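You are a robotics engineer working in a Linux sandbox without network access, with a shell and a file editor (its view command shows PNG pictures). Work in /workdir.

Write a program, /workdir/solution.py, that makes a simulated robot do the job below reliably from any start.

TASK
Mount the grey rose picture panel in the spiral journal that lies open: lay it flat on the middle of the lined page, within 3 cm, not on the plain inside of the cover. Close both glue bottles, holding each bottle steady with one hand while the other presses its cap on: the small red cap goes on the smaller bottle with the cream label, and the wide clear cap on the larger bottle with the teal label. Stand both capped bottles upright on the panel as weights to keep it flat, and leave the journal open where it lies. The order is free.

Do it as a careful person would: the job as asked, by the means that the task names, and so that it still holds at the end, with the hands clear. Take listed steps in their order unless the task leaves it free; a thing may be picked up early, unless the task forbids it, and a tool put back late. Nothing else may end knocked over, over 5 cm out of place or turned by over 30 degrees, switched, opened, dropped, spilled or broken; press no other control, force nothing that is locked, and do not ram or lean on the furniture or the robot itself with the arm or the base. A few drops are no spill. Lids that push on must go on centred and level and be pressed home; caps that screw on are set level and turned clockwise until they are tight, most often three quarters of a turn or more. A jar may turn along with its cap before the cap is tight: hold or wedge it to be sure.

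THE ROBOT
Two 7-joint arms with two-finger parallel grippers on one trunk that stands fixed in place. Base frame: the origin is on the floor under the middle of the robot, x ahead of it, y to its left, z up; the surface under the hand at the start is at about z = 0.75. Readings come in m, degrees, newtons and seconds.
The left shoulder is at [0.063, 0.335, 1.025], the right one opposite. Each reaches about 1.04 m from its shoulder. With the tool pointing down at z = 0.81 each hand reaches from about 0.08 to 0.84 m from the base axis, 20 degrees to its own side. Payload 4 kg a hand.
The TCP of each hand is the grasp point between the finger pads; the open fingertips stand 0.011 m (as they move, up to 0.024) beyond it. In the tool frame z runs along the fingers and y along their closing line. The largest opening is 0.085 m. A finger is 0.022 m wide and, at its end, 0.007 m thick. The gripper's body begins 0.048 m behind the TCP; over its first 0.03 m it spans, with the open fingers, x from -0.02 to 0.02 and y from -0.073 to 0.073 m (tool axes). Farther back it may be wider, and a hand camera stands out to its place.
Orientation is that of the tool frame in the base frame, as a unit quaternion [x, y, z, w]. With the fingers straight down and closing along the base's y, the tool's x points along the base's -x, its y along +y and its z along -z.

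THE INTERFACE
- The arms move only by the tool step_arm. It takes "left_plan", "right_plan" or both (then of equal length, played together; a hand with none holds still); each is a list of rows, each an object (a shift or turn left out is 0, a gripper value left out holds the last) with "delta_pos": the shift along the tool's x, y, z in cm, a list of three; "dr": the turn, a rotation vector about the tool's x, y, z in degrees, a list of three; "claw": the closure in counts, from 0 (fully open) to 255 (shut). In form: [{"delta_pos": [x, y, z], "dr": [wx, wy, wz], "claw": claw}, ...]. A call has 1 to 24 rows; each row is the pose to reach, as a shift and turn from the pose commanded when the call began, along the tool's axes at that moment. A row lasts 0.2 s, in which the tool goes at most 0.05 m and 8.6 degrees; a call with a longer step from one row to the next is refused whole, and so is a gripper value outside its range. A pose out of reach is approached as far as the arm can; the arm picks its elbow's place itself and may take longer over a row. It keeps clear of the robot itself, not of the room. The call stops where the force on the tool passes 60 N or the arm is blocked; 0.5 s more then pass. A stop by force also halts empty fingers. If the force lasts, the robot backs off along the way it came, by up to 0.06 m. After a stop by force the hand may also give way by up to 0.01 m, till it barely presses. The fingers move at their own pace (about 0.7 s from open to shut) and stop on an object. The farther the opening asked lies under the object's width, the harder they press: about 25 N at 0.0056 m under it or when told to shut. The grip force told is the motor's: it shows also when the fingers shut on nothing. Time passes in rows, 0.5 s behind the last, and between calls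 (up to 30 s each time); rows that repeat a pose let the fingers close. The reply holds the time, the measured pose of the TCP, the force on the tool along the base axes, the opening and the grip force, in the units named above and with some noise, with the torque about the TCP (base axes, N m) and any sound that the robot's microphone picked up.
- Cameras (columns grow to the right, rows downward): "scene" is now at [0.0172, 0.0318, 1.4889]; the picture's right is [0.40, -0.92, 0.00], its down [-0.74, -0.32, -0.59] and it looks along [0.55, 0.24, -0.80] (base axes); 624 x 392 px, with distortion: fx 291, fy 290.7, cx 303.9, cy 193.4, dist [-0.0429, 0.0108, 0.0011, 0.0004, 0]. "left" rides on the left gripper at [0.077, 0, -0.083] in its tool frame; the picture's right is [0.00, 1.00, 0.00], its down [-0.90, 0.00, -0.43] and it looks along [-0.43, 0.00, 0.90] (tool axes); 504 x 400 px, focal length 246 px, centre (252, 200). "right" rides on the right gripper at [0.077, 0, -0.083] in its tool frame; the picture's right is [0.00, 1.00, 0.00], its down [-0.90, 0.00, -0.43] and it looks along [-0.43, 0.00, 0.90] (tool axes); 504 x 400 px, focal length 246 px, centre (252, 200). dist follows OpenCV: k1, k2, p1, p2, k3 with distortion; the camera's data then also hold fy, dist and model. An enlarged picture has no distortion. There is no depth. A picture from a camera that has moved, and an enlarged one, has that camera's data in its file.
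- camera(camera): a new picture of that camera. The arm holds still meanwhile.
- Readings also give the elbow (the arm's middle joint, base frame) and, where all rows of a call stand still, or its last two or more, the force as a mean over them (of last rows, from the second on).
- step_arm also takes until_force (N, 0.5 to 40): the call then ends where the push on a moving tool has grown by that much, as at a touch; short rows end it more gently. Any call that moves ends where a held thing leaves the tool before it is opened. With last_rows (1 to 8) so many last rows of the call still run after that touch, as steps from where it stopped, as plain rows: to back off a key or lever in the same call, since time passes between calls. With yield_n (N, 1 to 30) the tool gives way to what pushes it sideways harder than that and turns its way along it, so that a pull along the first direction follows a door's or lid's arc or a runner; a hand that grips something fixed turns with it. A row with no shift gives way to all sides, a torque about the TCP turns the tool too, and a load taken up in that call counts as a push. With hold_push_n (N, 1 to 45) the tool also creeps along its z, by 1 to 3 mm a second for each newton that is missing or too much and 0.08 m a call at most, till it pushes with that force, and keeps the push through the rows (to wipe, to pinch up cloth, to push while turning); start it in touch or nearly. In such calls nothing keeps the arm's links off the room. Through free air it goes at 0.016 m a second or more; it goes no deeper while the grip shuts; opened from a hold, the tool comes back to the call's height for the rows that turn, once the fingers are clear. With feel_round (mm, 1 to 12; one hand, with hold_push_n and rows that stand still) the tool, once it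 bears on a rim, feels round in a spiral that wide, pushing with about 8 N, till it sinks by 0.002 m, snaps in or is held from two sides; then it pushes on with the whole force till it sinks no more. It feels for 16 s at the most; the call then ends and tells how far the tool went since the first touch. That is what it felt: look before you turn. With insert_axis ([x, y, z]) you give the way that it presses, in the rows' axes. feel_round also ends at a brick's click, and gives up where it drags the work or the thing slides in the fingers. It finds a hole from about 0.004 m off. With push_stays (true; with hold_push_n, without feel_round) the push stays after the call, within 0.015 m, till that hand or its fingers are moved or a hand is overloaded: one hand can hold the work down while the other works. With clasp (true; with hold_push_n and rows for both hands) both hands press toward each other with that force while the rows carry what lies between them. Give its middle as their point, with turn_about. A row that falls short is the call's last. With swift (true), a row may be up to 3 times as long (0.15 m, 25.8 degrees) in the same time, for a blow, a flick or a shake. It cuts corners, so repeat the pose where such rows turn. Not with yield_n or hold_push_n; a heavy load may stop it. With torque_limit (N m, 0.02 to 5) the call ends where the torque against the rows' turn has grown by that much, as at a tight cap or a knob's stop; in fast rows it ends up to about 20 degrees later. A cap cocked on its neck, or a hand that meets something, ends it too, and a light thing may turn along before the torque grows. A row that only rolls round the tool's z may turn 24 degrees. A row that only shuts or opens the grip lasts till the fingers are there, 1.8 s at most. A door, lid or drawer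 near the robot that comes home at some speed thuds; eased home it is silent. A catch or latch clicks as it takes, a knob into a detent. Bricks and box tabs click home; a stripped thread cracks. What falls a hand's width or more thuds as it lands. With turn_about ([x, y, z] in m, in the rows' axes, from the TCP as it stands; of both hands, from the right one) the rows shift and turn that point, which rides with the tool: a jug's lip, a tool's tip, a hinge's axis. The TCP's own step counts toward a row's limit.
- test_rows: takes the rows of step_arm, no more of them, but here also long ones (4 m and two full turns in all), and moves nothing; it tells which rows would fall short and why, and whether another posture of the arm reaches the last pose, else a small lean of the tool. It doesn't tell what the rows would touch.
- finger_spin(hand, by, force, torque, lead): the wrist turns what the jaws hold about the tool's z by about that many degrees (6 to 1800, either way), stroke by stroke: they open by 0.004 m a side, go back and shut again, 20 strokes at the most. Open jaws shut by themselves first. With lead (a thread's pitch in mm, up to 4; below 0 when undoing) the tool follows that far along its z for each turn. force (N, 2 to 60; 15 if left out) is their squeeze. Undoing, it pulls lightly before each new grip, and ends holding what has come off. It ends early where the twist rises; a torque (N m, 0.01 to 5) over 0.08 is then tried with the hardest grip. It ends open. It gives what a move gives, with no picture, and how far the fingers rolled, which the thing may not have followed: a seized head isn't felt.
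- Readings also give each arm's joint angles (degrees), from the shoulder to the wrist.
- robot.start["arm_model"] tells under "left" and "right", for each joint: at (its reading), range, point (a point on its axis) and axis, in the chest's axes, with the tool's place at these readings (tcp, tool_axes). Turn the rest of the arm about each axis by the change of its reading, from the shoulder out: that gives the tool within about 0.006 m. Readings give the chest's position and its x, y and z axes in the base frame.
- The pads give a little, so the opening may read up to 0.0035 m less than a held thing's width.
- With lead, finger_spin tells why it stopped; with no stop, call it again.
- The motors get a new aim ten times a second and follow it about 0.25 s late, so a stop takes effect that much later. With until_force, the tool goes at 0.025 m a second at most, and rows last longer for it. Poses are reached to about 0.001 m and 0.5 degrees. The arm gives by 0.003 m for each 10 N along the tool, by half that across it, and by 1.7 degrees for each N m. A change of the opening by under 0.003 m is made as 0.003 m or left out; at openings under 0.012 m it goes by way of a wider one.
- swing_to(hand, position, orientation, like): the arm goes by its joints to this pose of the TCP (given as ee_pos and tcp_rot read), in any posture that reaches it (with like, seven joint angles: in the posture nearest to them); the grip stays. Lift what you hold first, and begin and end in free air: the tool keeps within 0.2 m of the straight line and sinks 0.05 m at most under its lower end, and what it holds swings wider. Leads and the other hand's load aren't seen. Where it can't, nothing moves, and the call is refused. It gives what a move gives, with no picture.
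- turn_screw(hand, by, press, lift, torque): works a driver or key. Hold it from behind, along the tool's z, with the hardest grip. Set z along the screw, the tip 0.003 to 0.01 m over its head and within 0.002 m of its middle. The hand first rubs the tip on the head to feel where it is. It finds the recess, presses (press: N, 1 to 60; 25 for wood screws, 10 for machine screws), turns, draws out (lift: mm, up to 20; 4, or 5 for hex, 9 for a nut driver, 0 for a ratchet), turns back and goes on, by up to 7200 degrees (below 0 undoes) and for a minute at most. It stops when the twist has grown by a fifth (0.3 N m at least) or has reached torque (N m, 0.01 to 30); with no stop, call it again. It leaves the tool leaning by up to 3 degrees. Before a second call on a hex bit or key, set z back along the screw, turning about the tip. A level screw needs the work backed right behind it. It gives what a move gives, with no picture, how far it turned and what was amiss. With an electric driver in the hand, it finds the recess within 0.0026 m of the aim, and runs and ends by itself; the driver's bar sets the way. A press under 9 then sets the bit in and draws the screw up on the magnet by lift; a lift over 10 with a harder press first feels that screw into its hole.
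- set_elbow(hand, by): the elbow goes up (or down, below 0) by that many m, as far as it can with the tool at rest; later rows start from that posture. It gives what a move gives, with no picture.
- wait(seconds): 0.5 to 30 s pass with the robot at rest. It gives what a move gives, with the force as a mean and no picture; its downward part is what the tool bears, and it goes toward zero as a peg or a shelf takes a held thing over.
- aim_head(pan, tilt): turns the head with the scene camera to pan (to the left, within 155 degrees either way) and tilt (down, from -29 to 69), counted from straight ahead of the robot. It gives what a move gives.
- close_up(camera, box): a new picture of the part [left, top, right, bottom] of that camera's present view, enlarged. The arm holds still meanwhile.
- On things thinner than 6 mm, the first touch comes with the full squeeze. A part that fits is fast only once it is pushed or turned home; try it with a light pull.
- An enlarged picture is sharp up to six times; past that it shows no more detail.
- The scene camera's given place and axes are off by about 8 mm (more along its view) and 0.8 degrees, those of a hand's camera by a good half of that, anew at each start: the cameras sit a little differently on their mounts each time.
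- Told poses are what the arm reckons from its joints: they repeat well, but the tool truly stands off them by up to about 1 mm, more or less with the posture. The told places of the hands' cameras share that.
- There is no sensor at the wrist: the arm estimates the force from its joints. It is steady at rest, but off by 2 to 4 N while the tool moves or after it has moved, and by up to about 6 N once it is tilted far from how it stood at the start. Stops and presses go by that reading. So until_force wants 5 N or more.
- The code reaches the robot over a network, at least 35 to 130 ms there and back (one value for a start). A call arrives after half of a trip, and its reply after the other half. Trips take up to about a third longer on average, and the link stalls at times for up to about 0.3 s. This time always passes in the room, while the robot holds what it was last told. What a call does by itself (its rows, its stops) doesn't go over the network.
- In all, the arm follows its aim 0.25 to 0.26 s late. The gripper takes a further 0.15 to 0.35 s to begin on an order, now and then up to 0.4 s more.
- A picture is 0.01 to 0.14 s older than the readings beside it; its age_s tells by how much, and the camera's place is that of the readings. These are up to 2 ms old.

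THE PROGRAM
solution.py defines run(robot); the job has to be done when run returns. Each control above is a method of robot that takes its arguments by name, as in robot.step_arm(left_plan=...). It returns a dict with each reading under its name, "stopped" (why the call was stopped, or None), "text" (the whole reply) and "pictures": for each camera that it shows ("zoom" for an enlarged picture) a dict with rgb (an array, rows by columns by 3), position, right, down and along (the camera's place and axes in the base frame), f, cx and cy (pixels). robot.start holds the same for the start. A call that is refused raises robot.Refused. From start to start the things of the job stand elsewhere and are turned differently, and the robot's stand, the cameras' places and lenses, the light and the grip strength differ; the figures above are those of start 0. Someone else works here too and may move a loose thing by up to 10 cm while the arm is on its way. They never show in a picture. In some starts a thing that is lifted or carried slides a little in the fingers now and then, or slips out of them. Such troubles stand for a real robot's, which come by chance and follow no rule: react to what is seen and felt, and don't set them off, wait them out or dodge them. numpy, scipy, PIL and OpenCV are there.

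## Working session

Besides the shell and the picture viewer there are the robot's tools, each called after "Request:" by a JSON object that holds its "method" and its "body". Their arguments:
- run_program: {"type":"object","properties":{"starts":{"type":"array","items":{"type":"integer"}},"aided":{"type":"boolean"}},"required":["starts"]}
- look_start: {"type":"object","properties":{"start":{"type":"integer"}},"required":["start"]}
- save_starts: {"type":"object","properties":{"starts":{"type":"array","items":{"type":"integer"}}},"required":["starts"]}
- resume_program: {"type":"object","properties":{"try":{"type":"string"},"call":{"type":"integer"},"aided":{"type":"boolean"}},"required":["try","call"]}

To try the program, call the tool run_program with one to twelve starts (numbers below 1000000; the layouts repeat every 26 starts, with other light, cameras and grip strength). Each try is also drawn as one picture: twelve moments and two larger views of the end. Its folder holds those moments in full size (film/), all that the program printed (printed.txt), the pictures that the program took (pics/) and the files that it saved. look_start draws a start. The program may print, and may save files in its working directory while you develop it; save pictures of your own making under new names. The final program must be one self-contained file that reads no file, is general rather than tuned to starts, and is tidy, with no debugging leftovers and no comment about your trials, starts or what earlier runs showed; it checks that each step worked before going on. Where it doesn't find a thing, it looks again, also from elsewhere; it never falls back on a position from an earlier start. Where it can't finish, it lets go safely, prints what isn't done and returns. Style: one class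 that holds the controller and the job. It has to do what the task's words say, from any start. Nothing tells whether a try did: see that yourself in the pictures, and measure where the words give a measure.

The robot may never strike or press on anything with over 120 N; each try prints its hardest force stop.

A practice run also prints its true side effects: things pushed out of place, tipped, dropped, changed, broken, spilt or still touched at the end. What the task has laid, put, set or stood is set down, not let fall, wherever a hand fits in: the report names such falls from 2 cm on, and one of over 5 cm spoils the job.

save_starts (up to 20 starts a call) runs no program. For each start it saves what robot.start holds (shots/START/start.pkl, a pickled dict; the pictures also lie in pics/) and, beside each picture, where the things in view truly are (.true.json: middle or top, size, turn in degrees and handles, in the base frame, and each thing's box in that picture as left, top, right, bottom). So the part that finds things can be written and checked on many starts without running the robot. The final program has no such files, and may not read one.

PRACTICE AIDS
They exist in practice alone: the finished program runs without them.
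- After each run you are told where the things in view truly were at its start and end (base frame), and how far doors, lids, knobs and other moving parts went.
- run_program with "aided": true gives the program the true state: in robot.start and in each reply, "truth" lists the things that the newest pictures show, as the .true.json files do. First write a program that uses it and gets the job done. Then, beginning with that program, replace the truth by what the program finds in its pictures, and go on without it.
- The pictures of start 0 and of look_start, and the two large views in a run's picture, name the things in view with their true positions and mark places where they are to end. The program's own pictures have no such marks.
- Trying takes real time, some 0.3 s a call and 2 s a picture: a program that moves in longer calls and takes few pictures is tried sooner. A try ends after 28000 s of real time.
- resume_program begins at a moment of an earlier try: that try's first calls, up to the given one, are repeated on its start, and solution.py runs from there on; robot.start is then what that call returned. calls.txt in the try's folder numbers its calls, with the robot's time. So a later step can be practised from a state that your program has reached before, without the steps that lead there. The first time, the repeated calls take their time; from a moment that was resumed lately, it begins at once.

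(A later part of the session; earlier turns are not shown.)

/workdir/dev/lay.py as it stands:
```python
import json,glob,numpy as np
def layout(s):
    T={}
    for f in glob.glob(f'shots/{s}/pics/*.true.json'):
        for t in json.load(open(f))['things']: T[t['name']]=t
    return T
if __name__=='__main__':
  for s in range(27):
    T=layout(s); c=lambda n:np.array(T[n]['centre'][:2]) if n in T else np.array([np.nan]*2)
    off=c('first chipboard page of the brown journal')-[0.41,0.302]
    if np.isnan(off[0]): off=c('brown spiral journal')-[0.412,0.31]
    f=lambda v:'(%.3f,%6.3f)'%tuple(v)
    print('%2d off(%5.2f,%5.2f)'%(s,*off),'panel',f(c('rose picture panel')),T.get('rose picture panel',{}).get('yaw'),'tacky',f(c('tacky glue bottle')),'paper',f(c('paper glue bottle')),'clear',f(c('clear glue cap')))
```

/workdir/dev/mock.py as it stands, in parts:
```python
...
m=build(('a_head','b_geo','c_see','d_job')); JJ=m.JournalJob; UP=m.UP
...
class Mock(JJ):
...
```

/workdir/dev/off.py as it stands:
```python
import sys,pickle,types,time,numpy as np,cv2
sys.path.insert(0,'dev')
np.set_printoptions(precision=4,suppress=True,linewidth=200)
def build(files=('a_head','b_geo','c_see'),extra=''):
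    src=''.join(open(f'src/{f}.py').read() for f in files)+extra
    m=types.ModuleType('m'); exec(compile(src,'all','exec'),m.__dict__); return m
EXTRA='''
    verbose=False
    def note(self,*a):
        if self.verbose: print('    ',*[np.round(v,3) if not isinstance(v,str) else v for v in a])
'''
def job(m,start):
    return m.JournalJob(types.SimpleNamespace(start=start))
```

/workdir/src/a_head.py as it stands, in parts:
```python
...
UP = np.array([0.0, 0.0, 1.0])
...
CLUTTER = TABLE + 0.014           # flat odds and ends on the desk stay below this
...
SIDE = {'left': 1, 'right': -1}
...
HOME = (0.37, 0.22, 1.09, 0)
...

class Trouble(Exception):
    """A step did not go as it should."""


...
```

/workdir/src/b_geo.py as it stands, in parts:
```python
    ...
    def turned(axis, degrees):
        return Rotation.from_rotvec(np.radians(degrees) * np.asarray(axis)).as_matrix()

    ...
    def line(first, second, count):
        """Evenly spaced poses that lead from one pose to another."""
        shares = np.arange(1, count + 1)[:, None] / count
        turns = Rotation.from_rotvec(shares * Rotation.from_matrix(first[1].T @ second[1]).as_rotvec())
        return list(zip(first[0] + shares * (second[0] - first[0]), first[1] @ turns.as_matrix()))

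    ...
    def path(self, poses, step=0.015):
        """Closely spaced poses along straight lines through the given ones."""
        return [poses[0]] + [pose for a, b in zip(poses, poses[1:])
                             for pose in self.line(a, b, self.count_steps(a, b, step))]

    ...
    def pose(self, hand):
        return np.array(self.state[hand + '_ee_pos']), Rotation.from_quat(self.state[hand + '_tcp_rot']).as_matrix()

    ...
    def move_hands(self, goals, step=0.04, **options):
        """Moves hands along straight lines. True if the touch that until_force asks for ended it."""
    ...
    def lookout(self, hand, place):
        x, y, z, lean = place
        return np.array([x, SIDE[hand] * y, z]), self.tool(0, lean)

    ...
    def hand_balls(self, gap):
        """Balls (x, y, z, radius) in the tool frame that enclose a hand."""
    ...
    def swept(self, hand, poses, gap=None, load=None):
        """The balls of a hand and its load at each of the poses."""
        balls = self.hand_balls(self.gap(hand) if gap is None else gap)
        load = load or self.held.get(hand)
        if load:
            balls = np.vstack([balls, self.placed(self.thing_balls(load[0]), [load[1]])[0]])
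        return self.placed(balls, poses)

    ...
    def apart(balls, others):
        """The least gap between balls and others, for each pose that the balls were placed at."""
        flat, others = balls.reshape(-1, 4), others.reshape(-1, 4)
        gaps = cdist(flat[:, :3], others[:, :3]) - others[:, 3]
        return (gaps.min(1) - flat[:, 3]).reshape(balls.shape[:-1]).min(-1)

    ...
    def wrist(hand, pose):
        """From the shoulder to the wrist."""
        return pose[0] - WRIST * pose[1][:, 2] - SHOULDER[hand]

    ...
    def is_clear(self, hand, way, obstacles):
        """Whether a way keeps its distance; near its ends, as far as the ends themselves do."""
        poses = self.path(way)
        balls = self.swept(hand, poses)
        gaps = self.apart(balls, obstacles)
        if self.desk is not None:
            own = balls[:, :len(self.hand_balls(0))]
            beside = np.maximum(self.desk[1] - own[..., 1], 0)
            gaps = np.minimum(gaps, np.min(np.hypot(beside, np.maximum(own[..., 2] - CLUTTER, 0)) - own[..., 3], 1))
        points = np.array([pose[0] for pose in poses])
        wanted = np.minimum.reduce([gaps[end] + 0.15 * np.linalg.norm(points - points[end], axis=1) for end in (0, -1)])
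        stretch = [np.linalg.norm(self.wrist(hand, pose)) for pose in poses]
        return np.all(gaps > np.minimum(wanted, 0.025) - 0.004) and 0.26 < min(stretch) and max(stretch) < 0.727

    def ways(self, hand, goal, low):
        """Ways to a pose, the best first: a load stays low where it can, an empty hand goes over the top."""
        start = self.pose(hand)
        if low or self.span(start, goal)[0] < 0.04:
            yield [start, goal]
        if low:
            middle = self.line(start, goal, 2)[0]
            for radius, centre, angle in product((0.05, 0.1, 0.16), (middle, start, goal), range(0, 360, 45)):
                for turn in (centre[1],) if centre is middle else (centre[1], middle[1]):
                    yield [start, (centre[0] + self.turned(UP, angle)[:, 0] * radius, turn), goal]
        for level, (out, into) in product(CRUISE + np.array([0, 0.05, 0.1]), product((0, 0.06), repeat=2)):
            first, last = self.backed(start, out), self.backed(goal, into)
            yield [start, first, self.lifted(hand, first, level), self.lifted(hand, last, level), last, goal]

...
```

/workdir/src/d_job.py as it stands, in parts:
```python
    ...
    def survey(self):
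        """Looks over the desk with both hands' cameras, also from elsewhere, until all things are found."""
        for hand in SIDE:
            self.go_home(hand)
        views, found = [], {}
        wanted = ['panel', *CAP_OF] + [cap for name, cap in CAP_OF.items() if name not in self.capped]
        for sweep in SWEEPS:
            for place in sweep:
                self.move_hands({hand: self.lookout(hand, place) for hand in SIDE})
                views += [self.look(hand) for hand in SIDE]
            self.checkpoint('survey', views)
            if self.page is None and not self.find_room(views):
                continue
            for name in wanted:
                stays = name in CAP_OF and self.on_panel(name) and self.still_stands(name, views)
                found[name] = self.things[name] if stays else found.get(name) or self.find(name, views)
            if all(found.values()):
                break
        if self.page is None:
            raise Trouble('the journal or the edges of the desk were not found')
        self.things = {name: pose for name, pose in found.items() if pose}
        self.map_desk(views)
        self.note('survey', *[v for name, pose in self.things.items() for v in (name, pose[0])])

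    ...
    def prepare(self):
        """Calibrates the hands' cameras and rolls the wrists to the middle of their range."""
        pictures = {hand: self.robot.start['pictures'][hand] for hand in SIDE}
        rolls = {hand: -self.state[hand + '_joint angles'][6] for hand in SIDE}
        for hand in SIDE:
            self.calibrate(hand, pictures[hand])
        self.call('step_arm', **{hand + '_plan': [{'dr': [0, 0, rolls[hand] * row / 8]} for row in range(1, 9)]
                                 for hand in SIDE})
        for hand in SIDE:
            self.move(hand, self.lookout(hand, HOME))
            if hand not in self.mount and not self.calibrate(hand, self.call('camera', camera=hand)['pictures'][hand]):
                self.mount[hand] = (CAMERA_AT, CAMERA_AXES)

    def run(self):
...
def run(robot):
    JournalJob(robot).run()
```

```bash
cd /workdir && cat > dev/why.py <<'EOF'
import sys; sys.path.insert(0,'dev')
from mock import *
class W(Mock):
    def is_clear(s,hand,way,obs):
        ok=Mock.is_clear(s,hand,way,obs)
        if not ok and s.last!=id(obs):
            s.last=id(obs); P=s.path(way); B=s.swept(hand,P); g=s.apart(B,obs); st=[np.linalg.norm(s.wrist(hand,p)) for p in P]
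            own=B[:,:len(s.hand_balls(0))]; fl=np.min(own[...,2]-own[...,3],1)-m.CLUTTER
            print(hand,s.held.get(hand,[''])[0],len(way),way[0][0],way[-1][0],'gap',np.round([g[0],g.min(),g[-1]],3),'floor',np.round([fl[0],fl.min(),fl[-1]],3),'stretch',np.round([min(st),max(st)],3))
        s.keep=obs
        return ok
    last=None
for n in eval(sys.argv[1]):
    print('--',n); J=W(n,eval(sys.argv[2]) if len(sys.argv)>2 else None)
    try: J.run()
    except StopIteration: pass
EOF
python3 dev/why.py '[0,2,5,8]'
```

```text
-- 0
right panel 2 [ 0.4192 -0.4189  0.8591] [0.4014 0.2657 0.8591] gap [0.461 0.019 0.066] floor [0.066 0.066 0.066] stretch [0.287 0.451]
right  3 [0.3925 0.2235 0.8468] [ 0.37 -0.22  1.09] gap [0.104 0.007 0.297] floor [0.052 0.052 0.301] stretch [0.412 0.499]
right  3 [0.4218 0.2495 0.852 ] [ 0.37 -0.22  1.09] gap [ 0.033 -0.003  0.296] floor [0.053 0.053 0.304] stretch [0.368 0.499]
right paper bottle 2 [0.6155 0.0812 0.836 ] [0.3738 0.2874 0.836 ] gap [0.229 0.014 0.017] floor [0.038 0.038 0.038] stretch [0.415 0.527]
right  3 [0.3513 0.2256 0.846 ] [ 0.37 -0.22  1.09] gap [0.037 0.005 0.296] floor [0.047 0.047 0.304] stretch [0.324 0.499]
The job is done.
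-- 2
right panel 2 [ 0.4089 -0.4685  0.8589] [0.3982 0.2167 0.8589] gap [0.325 0.02  0.099] floor [0.066 0.066 0.066] stretch [0.238 0.44 ]
Trouble: no clear way for the right hand
-- 5
right panel 2 [ 0.4675 -0.4188  0.8591] [0.4498 0.2661 0.8591] gap [0.267 0.003 0.063] floor [0.066 0.066 0.066] stretch [0.314 0.473]
right tacky bottle 2 [0.7866 0.0836 0.831 ] [0.505  0.0654 0.831 ] gap [ 0.067 -0.023  0.029] floor [0.033 0.033 0.033] stretch [0.378 0.61 ]
right  3 [0.4718 0.2495 0.852 ] [ 0.37 -0.22  1.09] gap [0.033 0.014 0.296] floor [0.053 0.053 0.304] stretch [0.39  0.499]
right paper bottle 2 [0.6495 0.0812 0.836 ] [0.4238 0.2874 0.836 ] gap [0.22  0.014 0.017] floor [0.038 0.038 0.038] stretch [0.445 0.56 ]
right  3 [0.4013 0.2256 0.846 ] [ 0.37 -0.22  1.09] gap [ 0.037 -0.012  0.296] floor [0.047 0.047 0.304] stretch [0.347 0.499]
The job is done.
-- 8
right  3 [0.365  0.077  0.9376] [0.365  0.077  0.7976] gap [0.014 0.002 0.005] floor [0.155 0.015 0.015] stretch [0.519 0.563]
right panel 2 [ 0.4158 -0.4685  0.8589] [0.3982 0.2167 0.8589] gap [0.153 0.019 0.099] floor [0.066 0.066 0.066] stretch [0.241 0.444]
Trouble: no clear way for the right hand
```

```bash
cd /workdir && python3 - <<'EOF'
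s=open('/workdir/src/a_head.py').read()
a=s.index("HOME = "); b=s.index("class Trouble")
s=s[:a]+'''HOME = (0.46, 0.40, 1.08, 0)
SWEEPS = [[(0.38, 0.22, 1.09, 0), (0.48, 0.22, 1.09, 18), (0.60, 0.22, 1.09, 32)],
          [(0.62, 0.14, 1.04, 22), (0.46, 0.15, 1.02, 10), (0.55, 0.34, 1.05, 18)]]


'''+s[b:]
open('/workdir/src/a_head.py','w').write(s)
s=open('/workdir/src/b_geo.py').read()
s=s.replace('''        gaps = self.apart(balls, obstacles)
        if self.desk is not None:
            own = balls[:, :len(self.hand_balls(0))]
            beside = np.maximum(self.desk[1] - own[..., 1], 0)
            gaps = np.minimum(gaps, np.min(np.hypot(beside, np.maximum(own[..., 2] - CLUTTER, 0)) - own[..., 3], 1))
        points = np.array([pose[0] for pose in poses])
        wanted = np.minimum.reduce([gaps[end] + 0.15 * np.linalg.norm(points - points[end], axis=1) for end in (0, -1)])
        stretch = [np.linalg.norm(self.wrist(hand, pose)) for pose in poses]
        return np.all(gaps > np.minimum(wanted, 0.025) - 0.004) and 0.26 < min(stretch) and max(stretch) < 0.727
''','''        gaps = self.apart(balls, obstacles)
        points = np.array([pose[0] for pose in poses])
        wanted = np.minimum(*[gaps[end] + 0.12 * np.linalg.norm(points - points[end], axis=1) for end in (0, -1)])
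        own = balls[:, :len(self.hand_balls(0))]
        beside = 0 if self.desk is None else np.maximum(self.desk[1] - own[..., 1], 0)
        floor = np.min(np.hypot(beside, np.maximum(own[..., 2] - CLUTTER, 0)) - own[..., 3], 1)
        stretch = [np.linalg.norm(self.wrist(hand, pose)) for pose in poses]
        return (np.all(gaps > np.minimum(wanted, 0.022) - 0.004) and floor.min() > min(floor[0], floor[-1], 0.02) - 0.004
                and 0.275 < min(stretch) and max(stretch) < 0.727)
''')
s=s.replace('''            for radius, centre, angle in product((0.05, 0.1, 0.16), (middle, start, goal), range(0, 360, 45)):
                for turn in (centre[1],) if centre is middle else (centre[1], middle[1]):
                    yield [start, (centre[0] + self.turned(UP, angle)[:, 0] * radius, turn), goal]
''','''            centres = [middle, self.line(start, goal, 4)[0], start, goal]
            for radius, centre, twist in product((0, 0.05, 0.1, 0.16), centres, (0, 25, -25, 45)):
                for angle in range(0, 360 if radius else 1, 45):
                    aside = radius * self.turned(UP, angle)[:, 0]
                    yield [start, (centre[0] + aside, self.turned(UP, twist) @ centre[1]), goal]
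''')
open('/workdir/src/b_geo.py','w').write(s)
s=open('/workdir/src/d_job.py').read()
s=s.replace('''            if all(found.values()):
                break
''','''            if all(found.values()):
                break
        self.move_hands({hand: self.lookout(hand, HOME) for hand in SIDE})
''')
open('/workdir/src/d_job.py','w').write(s)
EOF
python3 dev/mock.py 'range(26)' '[None]'
```

```text
0 None OK t179 cpu0.1 station [0.54 0.04 0.75] 55; station [0.62 0.08 0.75] 80
1 None OK t196 cpu0.1 park paper bottle; station [ 0.54 -0.01  0.75] 70; station [0.62 0.03 0.75] 80
2 None OK t176 cpu0.1 station [0.5  0.   0.75] 70; station [0.62 0.03 0.75] 80
3 None OK t182 cpu0.5 station [0.53 0.05 0.75] 85; HIGH tacky bottle; station [0.57 0.08 0.75] 70
4 None OK t197 cpu0.1 park paper bottle; station [ 0.54 -0.01  0.75] 70; station [0.62 0.03 0.75] 80
5 None OK t185 cpu0.5 station [0.51 0.07 0.75] 70; HIGH tacky bottle; station [0.65 0.08 0.75] 80
6 None OK t180 cpu0.1 station [0.54 0.04 0.75] 55; station [0.62 0.08 0.75] 80
7 None OK t180 cpu0.1 station [0.59 0.04 0.75] 55; station [0.65 0.08 0.75] 80
8 None OK t186 cpu0.4 station [ 0.54 -0.01  0.75] 70; HIGH tacky bottle; station [0.62 0.03 0.75] 80
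9 None OK t200 cpu0.3 park paper bottle; station [ 0.54 -0.08  0.75] 70; station [ 0.62 -0.02  0.75] 80
10 None OK t184 cpu0.6 station [ 0.49 -0.06  0.75] 70; station [ 0.57 -0.02  0.75] 70
11 None OK t201 cpu0.3 park paper bottle; SWING right; station [ 0.49 -0.01  0.75] 70; station [0.57 0.03 0.75] 70
12 None OK t181 cpu0.1 station [ 0.49 -0.01  0.75] 70; station [0.57 0.03 0.75] 70
13 None OK t174 cpu0.1 station [ 0.59 -0.01  0.75] 55; station [0.67 0.02 0.75] 80
14 None OK t181 cpu0.1 station [ 0.54 -0.03  0.75] 70; station [0.63 0.03 0.75] 80
15 None OK t181 cpu0.1 station [ 0.54 -0.01  0.75] 70; station [0.6  0.   0.75] 70
16 None OK t180 cpu0.1 station [ 0.54 -0.01  0.75] 70; station [0.62 0.03 0.75] 80
17 None OK t197 cpu0.1 park paper bottle; station [ 0.54 -0.01  0.75] 70; station [0.58 0.03 0.75] 80
18 None OK t192 cpu0.1 park paper bottle; station [ 0.54 -0.06  0.75] 70; station [ 0.62 -0.02  0.75] 80
19 None OK t180 cpu0.1 station [ 0.47 -0.01  0.75] 70; station [0.62 0.03 0.75] 80
20 None OK t178 cpu0.1 station [ 0.54 -0.01  0.75] 70; station [0.62 0.03 0.75] 80
21 None OK t180 cpu0.1 station [0.47 0.04 0.75] 70; station [0.57 0.08 0.75] 70
22 None OK t176 cpu0.1 station [ 0.49 -0.01  0.75] 70; station [0.55 0.02 0.75] 70
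23 None OK t177 cpu0.1 station [ 0.54 -0.01  0.75] 70; station [0.62 0.03 0.75] 80
24 None OK t182 cpu0.1 station [0.54 0.04 0.75] 55; station [0.65 0.08 0.75] 80
25 None OK t195 cpu0.1 park paper bottle; station [ 0.49 -0.01  0.75] 70; station [0.57 0.03 0.75] 70
```

```bash
cd /workdir && python3 dev/mk.py stop
```

```text
1310 lines
```

Request:
{"method": "run_program", "body": {"starts": [0,1,5], "aided": true}}

```text
start 0: the program crashed; ended at 6 s after 3 calls; force stops 0; side effects: none; picture: runs/010_start0/film.png
truly, at the start (base frame, m): rose picture panel middle [0.479, -0.063, 0.751], turned -90.0 degrees; first chipboard page of the brown journal middle [0.41, 0.302, 0.765], turned to -0.0 degrees (shut 0.0, open 180.0); paper glue bottle middle [0.842, 0.072, 0.806], turned -89.0 degrees; tacky glue bottle middle [0.653, 0.118, 0.815], turned -111.0 degrees; second chipboard page of the brown journal middle [0.411, 0.302, 0.762], turned to -0.0 degrees (shut 0.0, open 180.0); third chipboard page of the brown journal middle [0.411, 0.302, 0.76], turned to -0.0 degrees (shut 0.0, open 180.0); fourth chipboard page of the brown journal middle [0.41, 0.302, 0.758], turned to -0.0 degrees (shut 0.0, open 180.0); fifth chipboard page of the brown journal middle [0.411, 0.302, 0.756], turned to -0.0 degrees (shut 0.0, open 180.0); sixth chipboard page of the brown journal middle [0.411, 0.302, 0.753], turned to -0.0 degrees (shut 0.0, open 180.0); brown spiral journal middle [0.412, 0.31, 0.761], turned -102.0 degrees; brown journal cover middle [0.442, 0.451, 0.751], turned to 180.0 degrees (shut 0.0, open 180.0); ivory paper rosebud middle [0.706, 0.324, 0.757], turned -12.0 degrees; clear glue cap middle [0.52, 0.15,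 0.767], turned -90.0 degrees; small pale pink paper rose middle [0.716, 0.299, 0.759], turned 89.0 degrees; small pale pink paper rose middle [0.728, 0.328, 0.759], turned -120.0 degrees; bone folder middle [0.595, -0.083, 0.752], turned 82.0 degrees
truly, at the end (base frame, m): rose picture panel middle [0.479, -0.063, 0.751], turned -90.0 degrees; first chipboard page of the brown journal middle [0.41, 0.302, 0.765], turned to -0.0 degrees (shut 0.0, open 180.0); paper glue bottle middle [0.842, 0.072, 0.806], turned -89.0 degrees; tacky glue bottle middle [0.653, 0.118, 0.815], turned -111.0 degrees; brown journal cover middle [0.442, 0.451, 0.751], turned to 180.0 degrees (shut 0.0, open 180.0); second chipboard page of the brown journal middle [0.411, 0.302, 0.762], turned to -0.0 degrees (shut 0.0, open 180.0); third chipboard page of the brown journal middle [0.411, 0.302, 0.76], turned to -0.0 degrees (shut 0.0, open 180.0); fourth chipboard page of the brown journal middle [0.41, 0.302, 0.758], turned to -0.0 degrees (shut 0.0, open 180.0); fifth chipboard page of the brown journal middle [0.411, 0.302, 0.756], turned to -0.0 degrees (shut 0.0, open 180.0); sixth chipboard page of the brown journal middle [0.411, 0.302, 0.753], turned to -0.0 degrees (shut 0.0, open 180.0); brown spiral journal middle [0.412, 0.31, 0.761], turned -102.0 degrees; bone folder middle [0.595, -0.083, 0.752], turned 82.0 degrees; pencil middle [0.575, -0.27, 0.754], turned -87.0 degrees; eraser middle [0.7, -0.085, 0.756], turned -70.0 degrees; clear glue cap middle [0.52, 0.15, 0.767], turned -90.0 degrees; ivory paper rosebud middle [0.706, 0.324, 0.757], turned -12.0 degrees
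truly, parts that move: first chipboard page of the brown journal turns from 0 (shut) to 180 (open) degrees: -0 at the start, -0 to -0 on the way, -0 at the end; second chipboard page of the brown journal turns from 0 (shut) to 180 (open) degrees: -0 at the start, -0 to -0 on the way, -0 at the end; third chipboard page of the brown journal turns from 0 (shut) to 180 (open) degrees: -0 at the start, -0 to -0 on the way, -0 at the end; fourth chipboard page of the brown journal turns from 0 (shut) to 180 (open) degrees: -0 at the start, -0 to -0 on the way, -0 at the end; fifth chipboard page of the brown journal turns from 0 (shut) to 180 (open) degrees: -0 at the start, -0 to -0 on the way, -0 at the end; sixth chipboard page of the brown journal turns from 0 (shut) to 180 (open) degrees: -0 at the start, -0 to -0 on the way, -0 at the end; brown journal cover turns from 0 (shut) to 180 (open) degrees: 180 at the start, 180 to 180 on the way, 180 at the end
Traceback (most recent call last):
  File "solution.py", line 1308, in run
    job.run()
    ~~~~~~~^^
  File "solution.py", line 1255, in run
    self.prepare()
    ~~~~~~~~~~~~^^
  File "solution.py", line 1250, in prepare
    self.move(hand, self.lookout(hand, HOME))
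    ~~~~~~~~~^^^^^^^^^^^^^^^^^^^^^^^^^^^^^^^^
  File "solution.py", line 183, in move
    return self.move_hands({hand: goal}, step, **options)
           ~~~~~~~~~~~~~~~^^^^^^^^^^^^^^^^^^^^^^^^^^^^^^^
  File "solution.py", line 177, in move_hands
    raise Trouble(f'the {hand} hand fell short')
<run_path>.Trouble: the right hand fell short

start 1: the program crashed; ended at 6 s after 3 calls; force stops 0; side effects: none; picture: runs/010_start1/film.png
truly, at the start (base frame, m): rose picture panel middle [0.413, -0.356, 0.751], turned -90.0 degrees; first chipboard page of the brown journal middle [0.41, 0.252, 0.765], turned to -0.0 degrees (shut 0.0, open 180.0); paper glue bottle middle [0.471, -0.006, 0.806], turned 94.0 degrees; tacky glue bottle middle [0.786, -0.007, 0.815], turned 12.0 degrees; pencil middle [0.575, -0.32, 0.754], turned -87.0 degrees; clear glue cap middle [0.52, 0.1, 0.767], turned -90.0 degrees; bone folder middle [0.595, -0.133, 0.752], turned 82.0 degrees; second chipboard page of the brown journal middle [0.411, 0.252, 0.762], turned to -0.0 degrees (shut 0.0, open 180.0); fourth chipboard page of the brown journal middle [0.41, 0.252, 0.758], turned to -0.0 degrees (shut 0.0, open 180.0); brown spiral journal middle [0.412, 0.26, 0.761], turned -102.0 degrees; eraser middle [0.7, -0.135, 0.756], turned -70.0 degrees
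truly, at the end (base frame, m): rose picture panel middle [0.413, -0.356, 0.751], turned -90.0 degrees; first chipboard page of the brown journal middle [0.41, 0.252, 0.765], turned to -0.0 degrees (shut 0.0, open 180.0); paper glue bottle middle [0.471, -0.006, 0.806], turned 94.0 degrees; tacky glue bottle middle [0.786, -0.007, 0.815], turned 12.0 degrees; pencil middle [0.575, -0.32, 0.754], turned -87.0 degrees; brown journal cover middle [0.442, 0.401, 0.751], turned to 180.0 degrees (shut 0.0, open 180.0); bone folder middle [0.595, -0.133, 0.752], turned 82.0 degrees; second chipboard page of the brown journal middle [0.411, 0.252, 0.762], turned to -0.0 degrees (shut 0.0, open 180.0); fourth chipboard page of the brown journal middle [0.41, 0.252, 0.758], turned to -0.0 degrees (shut 0.0, open 180.0); brown spiral journal middle [0.412, 0.26, 0.761], turned -102.0 degrees; eraser middle [0.7, -0.135, 0.756], turned -70.0 degrees; ivory paper rosebud middle [0.706, 0.274, 0.757], turned -12.0 degrees; card sheet middle [0.709, 0.511, 0.752], its own corners [[0.567, 0.618, 0.752], [0.572, 0.398, 0.752], [0.852, 0.404, 0.752], [0.847, 0.624, 0.752]], 100% lying open; glue gun switch middle [0.815, -0.245, 0.786], slid to 0.0 (shut 0.0, open 0.007); small pale pink paper rose middle [0.728, 0.278, 0.759], turned -120.0 degrees; small pale pink paper rose middle [0.716, 0.249, 0.759], turned 89.0 degrees
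truly, parts that move: first chipboard page of the brown journal turns from 0 (shut) to 180 (open) degrees: -0 at the start, -0 to -0 on the way, -0 at the end; second chipboard page of the brown journal turns from 0 (shut) to 180 (open) degrees: -0 at the start, -0 to -0 on the way, -0 at the end; fourth chipboard page of the brown journal turns from 0 (shut) to 180 (open) degrees: -0 at the start, -0 to -0 on the way, -0 at the end; brown journal cover turns from 0 (shut) to 180 (open) degrees: 180 at the start, 180 to 180 on the way, 180 at the end; glue gun switch slides from 0 (shut) to 7 (open) mm: 0 at the start, 0 to 0 on the way, 0 at the end
Traceback (most recent call last):
  File "solution.py", line 1308, in run
    job.run()
    ~~~~~~~^^
  File "solution.py", line 1255, in run
    self.prepare()
    ~~~~~~~~~~~~^^
  File "solution.py", line 1250, in prepare
    self.move(hand, self.lookout(hand, HOME))
    ~~~~~~~~~^^^^^^^^^^^^^^^^^^^^^^^^^^^^^^^^
  File "solution.py", line 183, in move
    return self.move_hands({hand: goal}, step, **options)
           ~~~~~~~~~~~~~~~^^^^^^^^^^^^^^^^^^^^^^^^^^^^^^^
  File "solution.py", line 177, in move_hands
    raise Trouble(f'the {hand} hand fell short')
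<run_path>.Trouble: the right hand fell short

start 5: the program crashed; ended at 7 s after 3 calls; force stops 0; side effects: none; picture: runs/010_start5/film.png
truly, at the start (base frame, m): rose picture panel middle [0.416, -0.017, 0.751], turned -90.0 degrees; first chipboard page of the brown journal middle [0.46, 0.302, 0.765], turned to -0.0 degrees (shut 0.0, open 180.0); paper glue bottle middle [0.571, -0.055, 0.806], turned -49.0 degrees; tacky glue bottle middle [0.788, 0.086, 0.815], turned 56.0 degrees; bone folder middle [0.645, -0.083, 0.752], turned 82.0 degrees; pencil middle [0.625, -0.27, 0.754], turned -87.0 degrees; second chipboard page of the brown journal middle [0.461, 0.302, 0.762], turned to -0.0 degrees (shut 0.0, open 180.0); third chipboard page of the brown journal middle [0.461, 0.302, 0.76], turned to -0.0 degrees (shut 0.0, open 180.0); fourth chipboard page of the brown journal middle [0.46, 0.302, 0.758], turned to -0.0 degrees (shut 0.0, open 180.0); fifth chipboard page of the brown journal middle [0.461, 0.302, 0.756], turned to -0.0 degrees (shut 0.0, open 180.0); sixth chipboard page of the brown journal middle [0.461, 0.302, 0.753], turned to -0.0 degrees (shut 0.0, open 180.0); brown spiral journal middle [0.462, 0.31, 0.761], turned -102.0 degrees; eraser middle [0.75, -0.085, 0.756], turned -70.0 degrees; clear glue cap middle [0.57, 0.15, 0.767], turned -90.0 degrees; brown journal cover middle [0.492, 0.451, 0.751], turned to 180.0 degrees (shut 0.0, open 180.0); hot glue gun middle [0.904, -0.166, 0.77], turned 90.0 degrees
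truly, at the end (base frame, m): rose picture panel middle [0.416, -0.017, 0.751], turned -90.0 degrees; first chipboard page of the brown journal middle [0.46, 0.302, 0.765], turned to -0.0 degrees (shut 0.0, open 180.0); paper glue bottle middle [0.571, -0.055, 0.806], turned -49.0 degrees; tacky glue bottle middle [0.788, 0.086, 0.815], turned 56.0 degrees; bone folder middle [0.645, -0.083, 0.752], turned 82.0 degrees; pencil middle [0.625, -0.27, 0.754], turned -87.0 degrees; second chipboard page of the brown journal middle [0.461, 0.302, 0.762], turned to -0.0 degrees (shut 0.0, open 180.0); third chipboard page of the brown journal middle [0.461, 0.302, 0.76], turned to -0.0 degrees (shut 0.0, open 180.0); brown journal cover middle [0.492, 0.451, 0.751], turned to 180.0 degrees (shut 0.0, open 180.0); fourth chipboard page of the brown journal middle [0.46, 0.302, 0.758], turned to -0.0 degrees (shut 0.0, open 180.0); fifth chipboard page of the brown journal middle [0.461, 0.302, 0.756], turned to -0.0 degrees (shut 0.0, open 180.0); sixth chipboard page of the brown journal middle [0.461, 0.302, 0.753], turned to -0.0 degrees (shut 0.0, open 180.0); eraser middle [0.75, -0.085, 0.756], turned -70.0 degrees; brown spiral journal middle [0.462, 0.31, 0.761], turned -102.0 degrees; clear glue cap middle [0.57, 0.15, 0.767], turned -90.0 degrees; glue gun switch middle [0.865, -0.195, 0.786], slid to 0.0 (shut 0.0, open 0.007)
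truly, parts that move: first chipboard page of the brown journal turns from 0 (shut) to 180 (open) degrees: -0 at the start, -0 to -0 on the way, -0 at the end; second chipboard page of the brown journal turns from 0 (shut) to 180 (open) degrees: -0 at the start, -0 to -0 on the way, -0 at the end; third chipboard page of the brown journal turns from 0 (shut) to 180 (open) degrees: -0 at the start, -0 to -0 on the way, -0 at the end; fourth chipboard page of the brown journal turns from 0 (shut) to 180 (open) degrees: -0 at the start, -0 to -0 on the way, -0 at the end; fifth chipboard page of the brown journal turns from 0 (shut) to 180 (open) degrees: -0 at the start, -0 to -0 on the way, -0 at the end; sixth chipboard page of the brown journal turns from 0 (shut) to 180 (open) degrees: -0 at the start, -0 to -0 on the way, -0 at the end; brown journal cover turns from 0 (shut) to 180 (open) degrees: 180 at the start, 180 to 180 on the way, 180 at the end; glue gun switch slides from 0 (shut) to 7 (open) mm: 0 at the start, 0 to 0 on the way, 0 at the end
Traceback (most recent call last):
  File "solution.py", line 1308, in run
    job.run()
    ~~~~~~~^^
  File "solution.py", line 1255, in run
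    self.prepare()
    ~~~~~~~~~~~~^^
  File "solution.py", line 1250, in prepare
    self.move(hand, self.lookout(hand, HOME))
    ~~~~~~~~~^^^^^^^^^^^^^^^^^^^^^^^^^^^^^^^^
  File "solution.py", line 183, in move
    return self.move_hands({hand: goal}, step, **options)
           ~~~~~~~~~~~~~~~^^^^^^^^^^^^^^^^^^^^^^^^^^^^^^^
  File "solution.py", line 177, in move_hands
    raise Trouble(f'the {hand} hand fell short')
<run_path>.Trouble: the right hand fell short
```

```bash
cd /workdir && cat runs/010_start{0,1,5}/log.txt | cut -c1-250
```

```text
[1 t2]    step_ left [0.514 0.358 1.029] q [-19  23 -22  83   9  76 -87] F [-0.1, 0.1, 0.9] gap 0.0853 right hand out of reach, approached as far as the arm can: row 5 (row 5: joint 6, 7 at its end (1 is at the shoulder); short by 0.001 m and 6.0 deg
[1 t2]    step_ right [ 0.444 -0.119  1.064] q [  -8   63 -117   81   64  117  175] F [-0.1, -0.2, 1.1] gap 0.0853 right hand out of reach, approached as far as the arm can: row 5 (row 5: joint 6, 7 at its end (1 is at the shoulder); short by 0.001 m
[2 t5]    step_ left [0.46 0.4  1.08] q [-39  17 -39  85  10  82   0] F [0.1, 0.2, 0.2] gap 0.0853 
[3 t6]    step_ right [ 0.442 -0.121  1.063] q [  -8   63 -117   81   64  117  175] F [0.4, -0.9, 0.8] gap 0.0853 right hand out of reach, approached as far as the arm can: row 1 (row 1: joint 6, 7 at its end (1 is at the shoulder); short by 0.021 m 
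[1 t2]    step_ left [0.449 0.099 1.091] q [ 53  21  35  76 -12  87  89] F [2.5, 0.9, 0.8] gap 0.0851 right hand out of reach, approached as far as the arm can: row 4 (row 4: joint 6, 7 at its end (1 is at the shoulder); short by 0.001 m and 6.0 degr
[1 t2]    step_ right [ 0.486 -0.24   1.062] q [ -25   63 -117   82   64  117  175] F [-1.0, 0.8, 0.3] gap 0.0851 right hand out of reach, approached as far as the arm can: row 4 (row 4: joint 6, 7 at its end (1 is at the shoulder); short by 0.001 m 
[2 t5]    step_ left [0.461 0.4   1.081] q [ 35  19  64  86 -17  85  29] F [0.1, -0.2, 0.3] gap 0.0851 
[3 t6]    step_ right [ 0.485 -0.241  1.062] q [ -25   63 -117   82   64  117  175] F [-0.9, 0.5, -0.1] gap 0.0851 right hand out of reach, approached as far as the arm can: row 1 (row 1: joint 6, 7 at its end (1 is at the shoulder); short by 0.011 m
[1 t3]    step_ left [0.471 0.273 1.084] q [138 -28 104  85  27  88  66] F [2.7, -0.4, -1.8] gap 0.0851 right hand out of reach, approached as far as the arm can: row 5 (row 5: joint 6, 7 at its end (1 is at the shoulder); short by 0.002 m and 20.0 d
[1 t3]    step_ right [ 0.529 -0.113  1.014] q [  -5   70 -113   71   77  117  175] F [0.2, 0.4, -0.2] gap 0.0851 right hand out of reach, approached as far as the arm can: row 5 (row 5: joint 6, 7 at its end (1 is at the shoulder); short by 0.002 m 
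[2 t6]    step_ left [0.461 0.4   1.08 ] q [129 -18 128  86  13  83  -1] F [1.1, -0.3, 0.9] gap 0.0851 
[3 t7]    step_ right [ 0.528 -0.115  1.014] q [  -5   70 -113   71   77  117  176] F [-0.8, 0.1, 1.4] gap 0.0851 right hand out of reach, approached as far as the arm can: row 1 (row 1: joint 6, 7 at its end (1 is at the shoulder); short by 0.02 m a
```

```bash
cd /workdir && sed -i "s/rolls = {hand: -self.state\[hand + '_joint angles'\]\[6\] for hand in SIDE}/rolls = {hand: -side * self.state[hand + '_joint angles'][6] for hand, side in SIDE.items()}/" src/d_job.py && python3 dev/mk.py stop
```

```text
1310 lines
```

Request:
{"method": "run_program", "body": {"starts": [0,5], "aided": true}}

```text
start 0: the program ran to its end; ended at 163 s after 116 calls; force stops 0; side effects: none; picture: runs/011_start0/film.png
truly, at the start (base frame, m): rose picture panel middle [0.479, -0.063, 0.751], turned -90.0 degrees; first chipboard page of the brown journal middle [0.41, 0.302, 0.765], turned to -0.0 degrees (shut 0.0, open 180.0); paper glue bottle middle [0.842, 0.072, 0.806], turned -89.0 degrees; tacky glue bottle middle [0.653, 0.118, 0.815], turned -111.0 degrees; second chipboard page of the brown journal middle [0.411, 0.302, 0.762], turned to -0.0 degrees (shut 0.0, open 180.0); third chipboard page of the brown journal middle [0.411, 0.302, 0.76], turned to -0.0 degrees (shut 0.0, open 180.0); fourth chipboard page of the brown journal middle [0.41, 0.302, 0.758], turned to -0.0 degrees (shut 0.0, open 180.0); fifth chipboard page of the brown journal middle [0.411, 0.302, 0.756], turned to -0.0 degrees (shut 0.0, open 180.0); sixth chipboard page of the brown journal middle [0.411, 0.302, 0.753], turned to -0.0 degrees (shut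 0.0, open 180.0); brown spiral journal middle [0.412, 0.31, 0.761], turned -102.0 degrees; brown journal cover middle [0.442, 0.451, 0.751], turned to 180.0 degrees (shut 0.0, open 180.0); ivory paper rosebud middle [0.706, 0.324, 0.757], turned -12.0 degrees; clear glue cap middle [0.52, 0.15, 0.767], turned -90.0 degrees; small pale pink paper rose middle [0.716, 0.299, 0.759], turned 89.0 degrees; small pale pink paper rose middle [0.728, 0.328, 0.759], turned -120.0 degrees; bone folder middle [0.595, -0.083, 0.752], turned 82.0 degrees
truly, at the end (base frame, m): rose picture panel middle [0.407, 0.308, 0.766], turned -103.0 degrees; first chipboard page of the brown journal middle [0.41, 0.302, 0.765], turned to -0.0 degrees (shut 0.0, open 180.0); paper glue bottle middle [0.842, 0.072, 0.806], turned -89.0 degrees; tacky glue bottle middle [0.45, 0.325, 0.832], turned -102.0 degrees; clear glue cap middle [0.45, 0.325, 0.887], turned -80.0 degrees; brown journal cover middle [0.442, 0.451, 0.751], turned to 180.0 degrees (shut 0.0, open 180.0); second chipboard page of the brown journal middle [0.411, 0.302, 0.762], turned to -0.0 degrees (shut 0.0, open 180.0); third chipboard page of the brown journal middle [0.411, 0.302, 0.76], turned to -0.0 degrees (shut 0.0, open 180.0); fourth chipboard page of the brown journal middle [0.41, 0.302, 0.758], turned to -0.0 degrees (shut 0.0, open 180.0); fifth chipboard page of the brown journal middle [0.411, 0.302, 0.756], turned to -0.0 degrees (shut 0.0, open 180.0); brown spiral journal middle [0.412, 0.31, 0.761], turned -102.0 degrees; pencil middle [0.575, -0.27, 0.754], turned -87.0 degrees; ivory paper rosebud middle [0.706, 0.324, 0.757], turned -12.0 degrees; small pale pink paper rose middle [0.716, 0.299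, 0.759], turned 89.0 degrees; small pale pink paper rose middle [0.728, 0.328, 0.759], turned -120.0 degrees; small pale pink paper rose middle [0.747, 0.338, 0.764], turned 119.0 degrees
truly, parts that move: first chipboard page of the brown journal turns from 0 (shut) to 180 (open) degrees: -0 at the start, -0 to -0 on the way, -0 at the end; second chipboard page of the brown journal turns from 0 (shut) to 180 (open) degrees: -0 at the start, -0 to -0 on the way, -0 at the end; third chipboard page of the brown journal turns from 0 (shut) to 180 (open) degrees: -0 at the start, -0 to -0 on the way, -0 at the end; fourth chipboard page of the brown journal turns from 0 (shut) to 180 (open) degrees: -0 at the start, -0 to -0 on the way, -0 at the end; fifth chipboard page of the brown journal turns from 0 (shut) to 180 (open) degrees: -0 at the start, -0 to -0 on the way, -0 at the end; sixth chipboard page of the brown journal turns from 0 (shut) to 180 (open) degrees: -0 at the start, -0 to -0 on the way, -0 at the end; brown journal cover turns from 0 (shut) to 180 (open) degrees: 180 at the start, 180 to 180 on the way, 180 at the end; lamp shade turns from -35 (shut) to 20 (open) degrees: 0 at the start, 0 to 0 on the way, 0 at the end
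Trouble: it found no way there; nothing moved
stopped for debugging
calls 115 time 162.9

start 5: the program ran to its end; ended at 65 s after 42 calls; force stops 0; side effects: none; picture: runs/011_start5/film.png
truly, at the start (base frame, m): rose picture panel middle [0.416, -0.017, 0.751], turned -90.0 degrees; first chipboard page of the brown journal middle [0.46, 0.302, 0.765], turned to -0.0 degrees (shut 0.0, open 180.0); paper glue bottle middle [0.571, -0.055, 0.806], turned -49.0 degrees; tacky glue bottle middle [0.788, 0.086, 0.815], turned 56.0 degrees; bone folder middle [0.645, -0.083, 0.752], turned 82.0 degrees; pencil middle [0.625, -0.27, 0.754], turned -87.0 degrees; second chipboard page of the brown journal middle [0.461, 0.302, 0.762], turned to -0.0 degrees (shut 0.0, open 180.0); third chipboard page of the brown journal middle [0.461, 0.302, 0.76], turned to -0.0 degrees (shut 0.0, open 180.0); fourth chipboard page of the brown journal middle [0.46, 0.302, 0.758], turned to -0.0 degrees (shut 0.0, open 180.0); fifth chipboard page of the brown journal middle [0.461, 0.302, 0.756], turned to -0.0 degrees (shut 0.0, open 180.0); sixth chipboard page of the brown journal middle [0.461, 0.302, 0.753], turned to -0.0 degrees (shut 0.0, open 180.0); brown spiral journal middle [0.462, 0.31, 0.761], turned -102.0 degrees; eraser middle [0.75, -0.085, 0.756], turned -70.0 degrees; clear glue cap middle [0.57, 0.15, 0.767], turned -90.0 degrees; brown journal cover middle [0.492, 0.451, 0.751], turned to 180.0 degrees (shut 0.0, open 180.0); hot glue gun middle [0.904, -0.166, 0.77], turned 90.0 degrees
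truly, at the end (base frame, m): rose picture panel middle [0.443, -0.267, 0.751], turned -103.0 degrees; first chipboard page of the brown journal middle [0.46, 0.302, 0.765], turned to -0.0 degrees (shut 0.0, open 180.0); paper glue bottle middle [0.571, -0.055, 0.806], turned -49.0 degrees; tacky glue bottle middle [0.788, 0.086, 0.815], turned 56.0 degrees; pencil middle [0.625, -0.27, 0.754], turned -87.0 degrees; bone folder middle [0.645, -0.083, 0.752], turned 82.0 degrees; second chipboard page of the brown journal middle [0.461, 0.302, 0.762], turned to -0.0 degrees (shut 0.0, open 180.0); brown journal cover middle [0.492, 0.451, 0.751], turned to 180.0 degrees (shut 0.0, open 180.0); third chipboard page of the brown journal middle [0.461, 0.302, 0.76], turned to -0.0 degrees (shut 0.0, open 180.0); fourth chipboard page of the brown journal middle [0.46, 0.302, 0.758], turned to -0.0 degrees (shut 0.0, open 180.0); fifth chipboard page of the brown journal middle [0.461, 0.302, 0.756], turned to -0.0 degrees (shut 0.0, open 180.0); sixth chipboard page of the brown journal middle [0.461, 0.302, 0.753], turned to -0.0 degrees (shut 0.0, open 180.0); brown spiral journal middle [0.462, 0.31, 0.761], turned -102.0 degrees; eraser middle [0.75, -0.085, 0.756], turned -70.0 degrees; clear glue cap middle [0.57, 0.15, 0.767], turned -90.0 degrees; glue gun switch middle [0.865, -0.195, 0.786], slid to 0.0 (shut 0.0, open 0.007)
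truly, parts that move: first chipboard page of the brown journal turns from 0 (shut) to 180 (open) degrees: -0 at the start, -0 to -0 on the way, -0 at the end; second chipboard page of the brown journal turns from 0 (shut) to 180 (open) degrees: -0 at the start, -0 to -0 on the way, -0 at the end; third chipboard page of the brown journal turns from 0 (shut) to 180 (open) degrees: -0 at the start, -0 to -0 on the way, -0 at the end; fourth chipboard page of the brown journal turns from 0 (shut) to 180 (open) degrees: -0 at the start, -0 to -0 on the way, -0 at the end; fifth chipboard page of the brown journal turns from 0 (shut) to 180 (open) degrees: -0 at the start, -0 to -0 on the way, -0 at the end; sixth chipboard page of the brown journal turns from 0 (shut) to 180 (open) degrees: -0 at the start, -0 to -0 on the way, -0 at the end; brown journal cover turns from 0 (shut) to 180 (open) degrees: 180 at the start, 180 to 180 on the way, 180 at the end; glue gun switch slides from 0 (shut) to 7 (open) mm: 0 at the start, 0 to 0 on the way, 0 at the end
Trouble: stopped in row 8 (right hand): the held thing left the tool; the commanded pose is now the measured one
stopped for debugging
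calls 42 time 65.0
```

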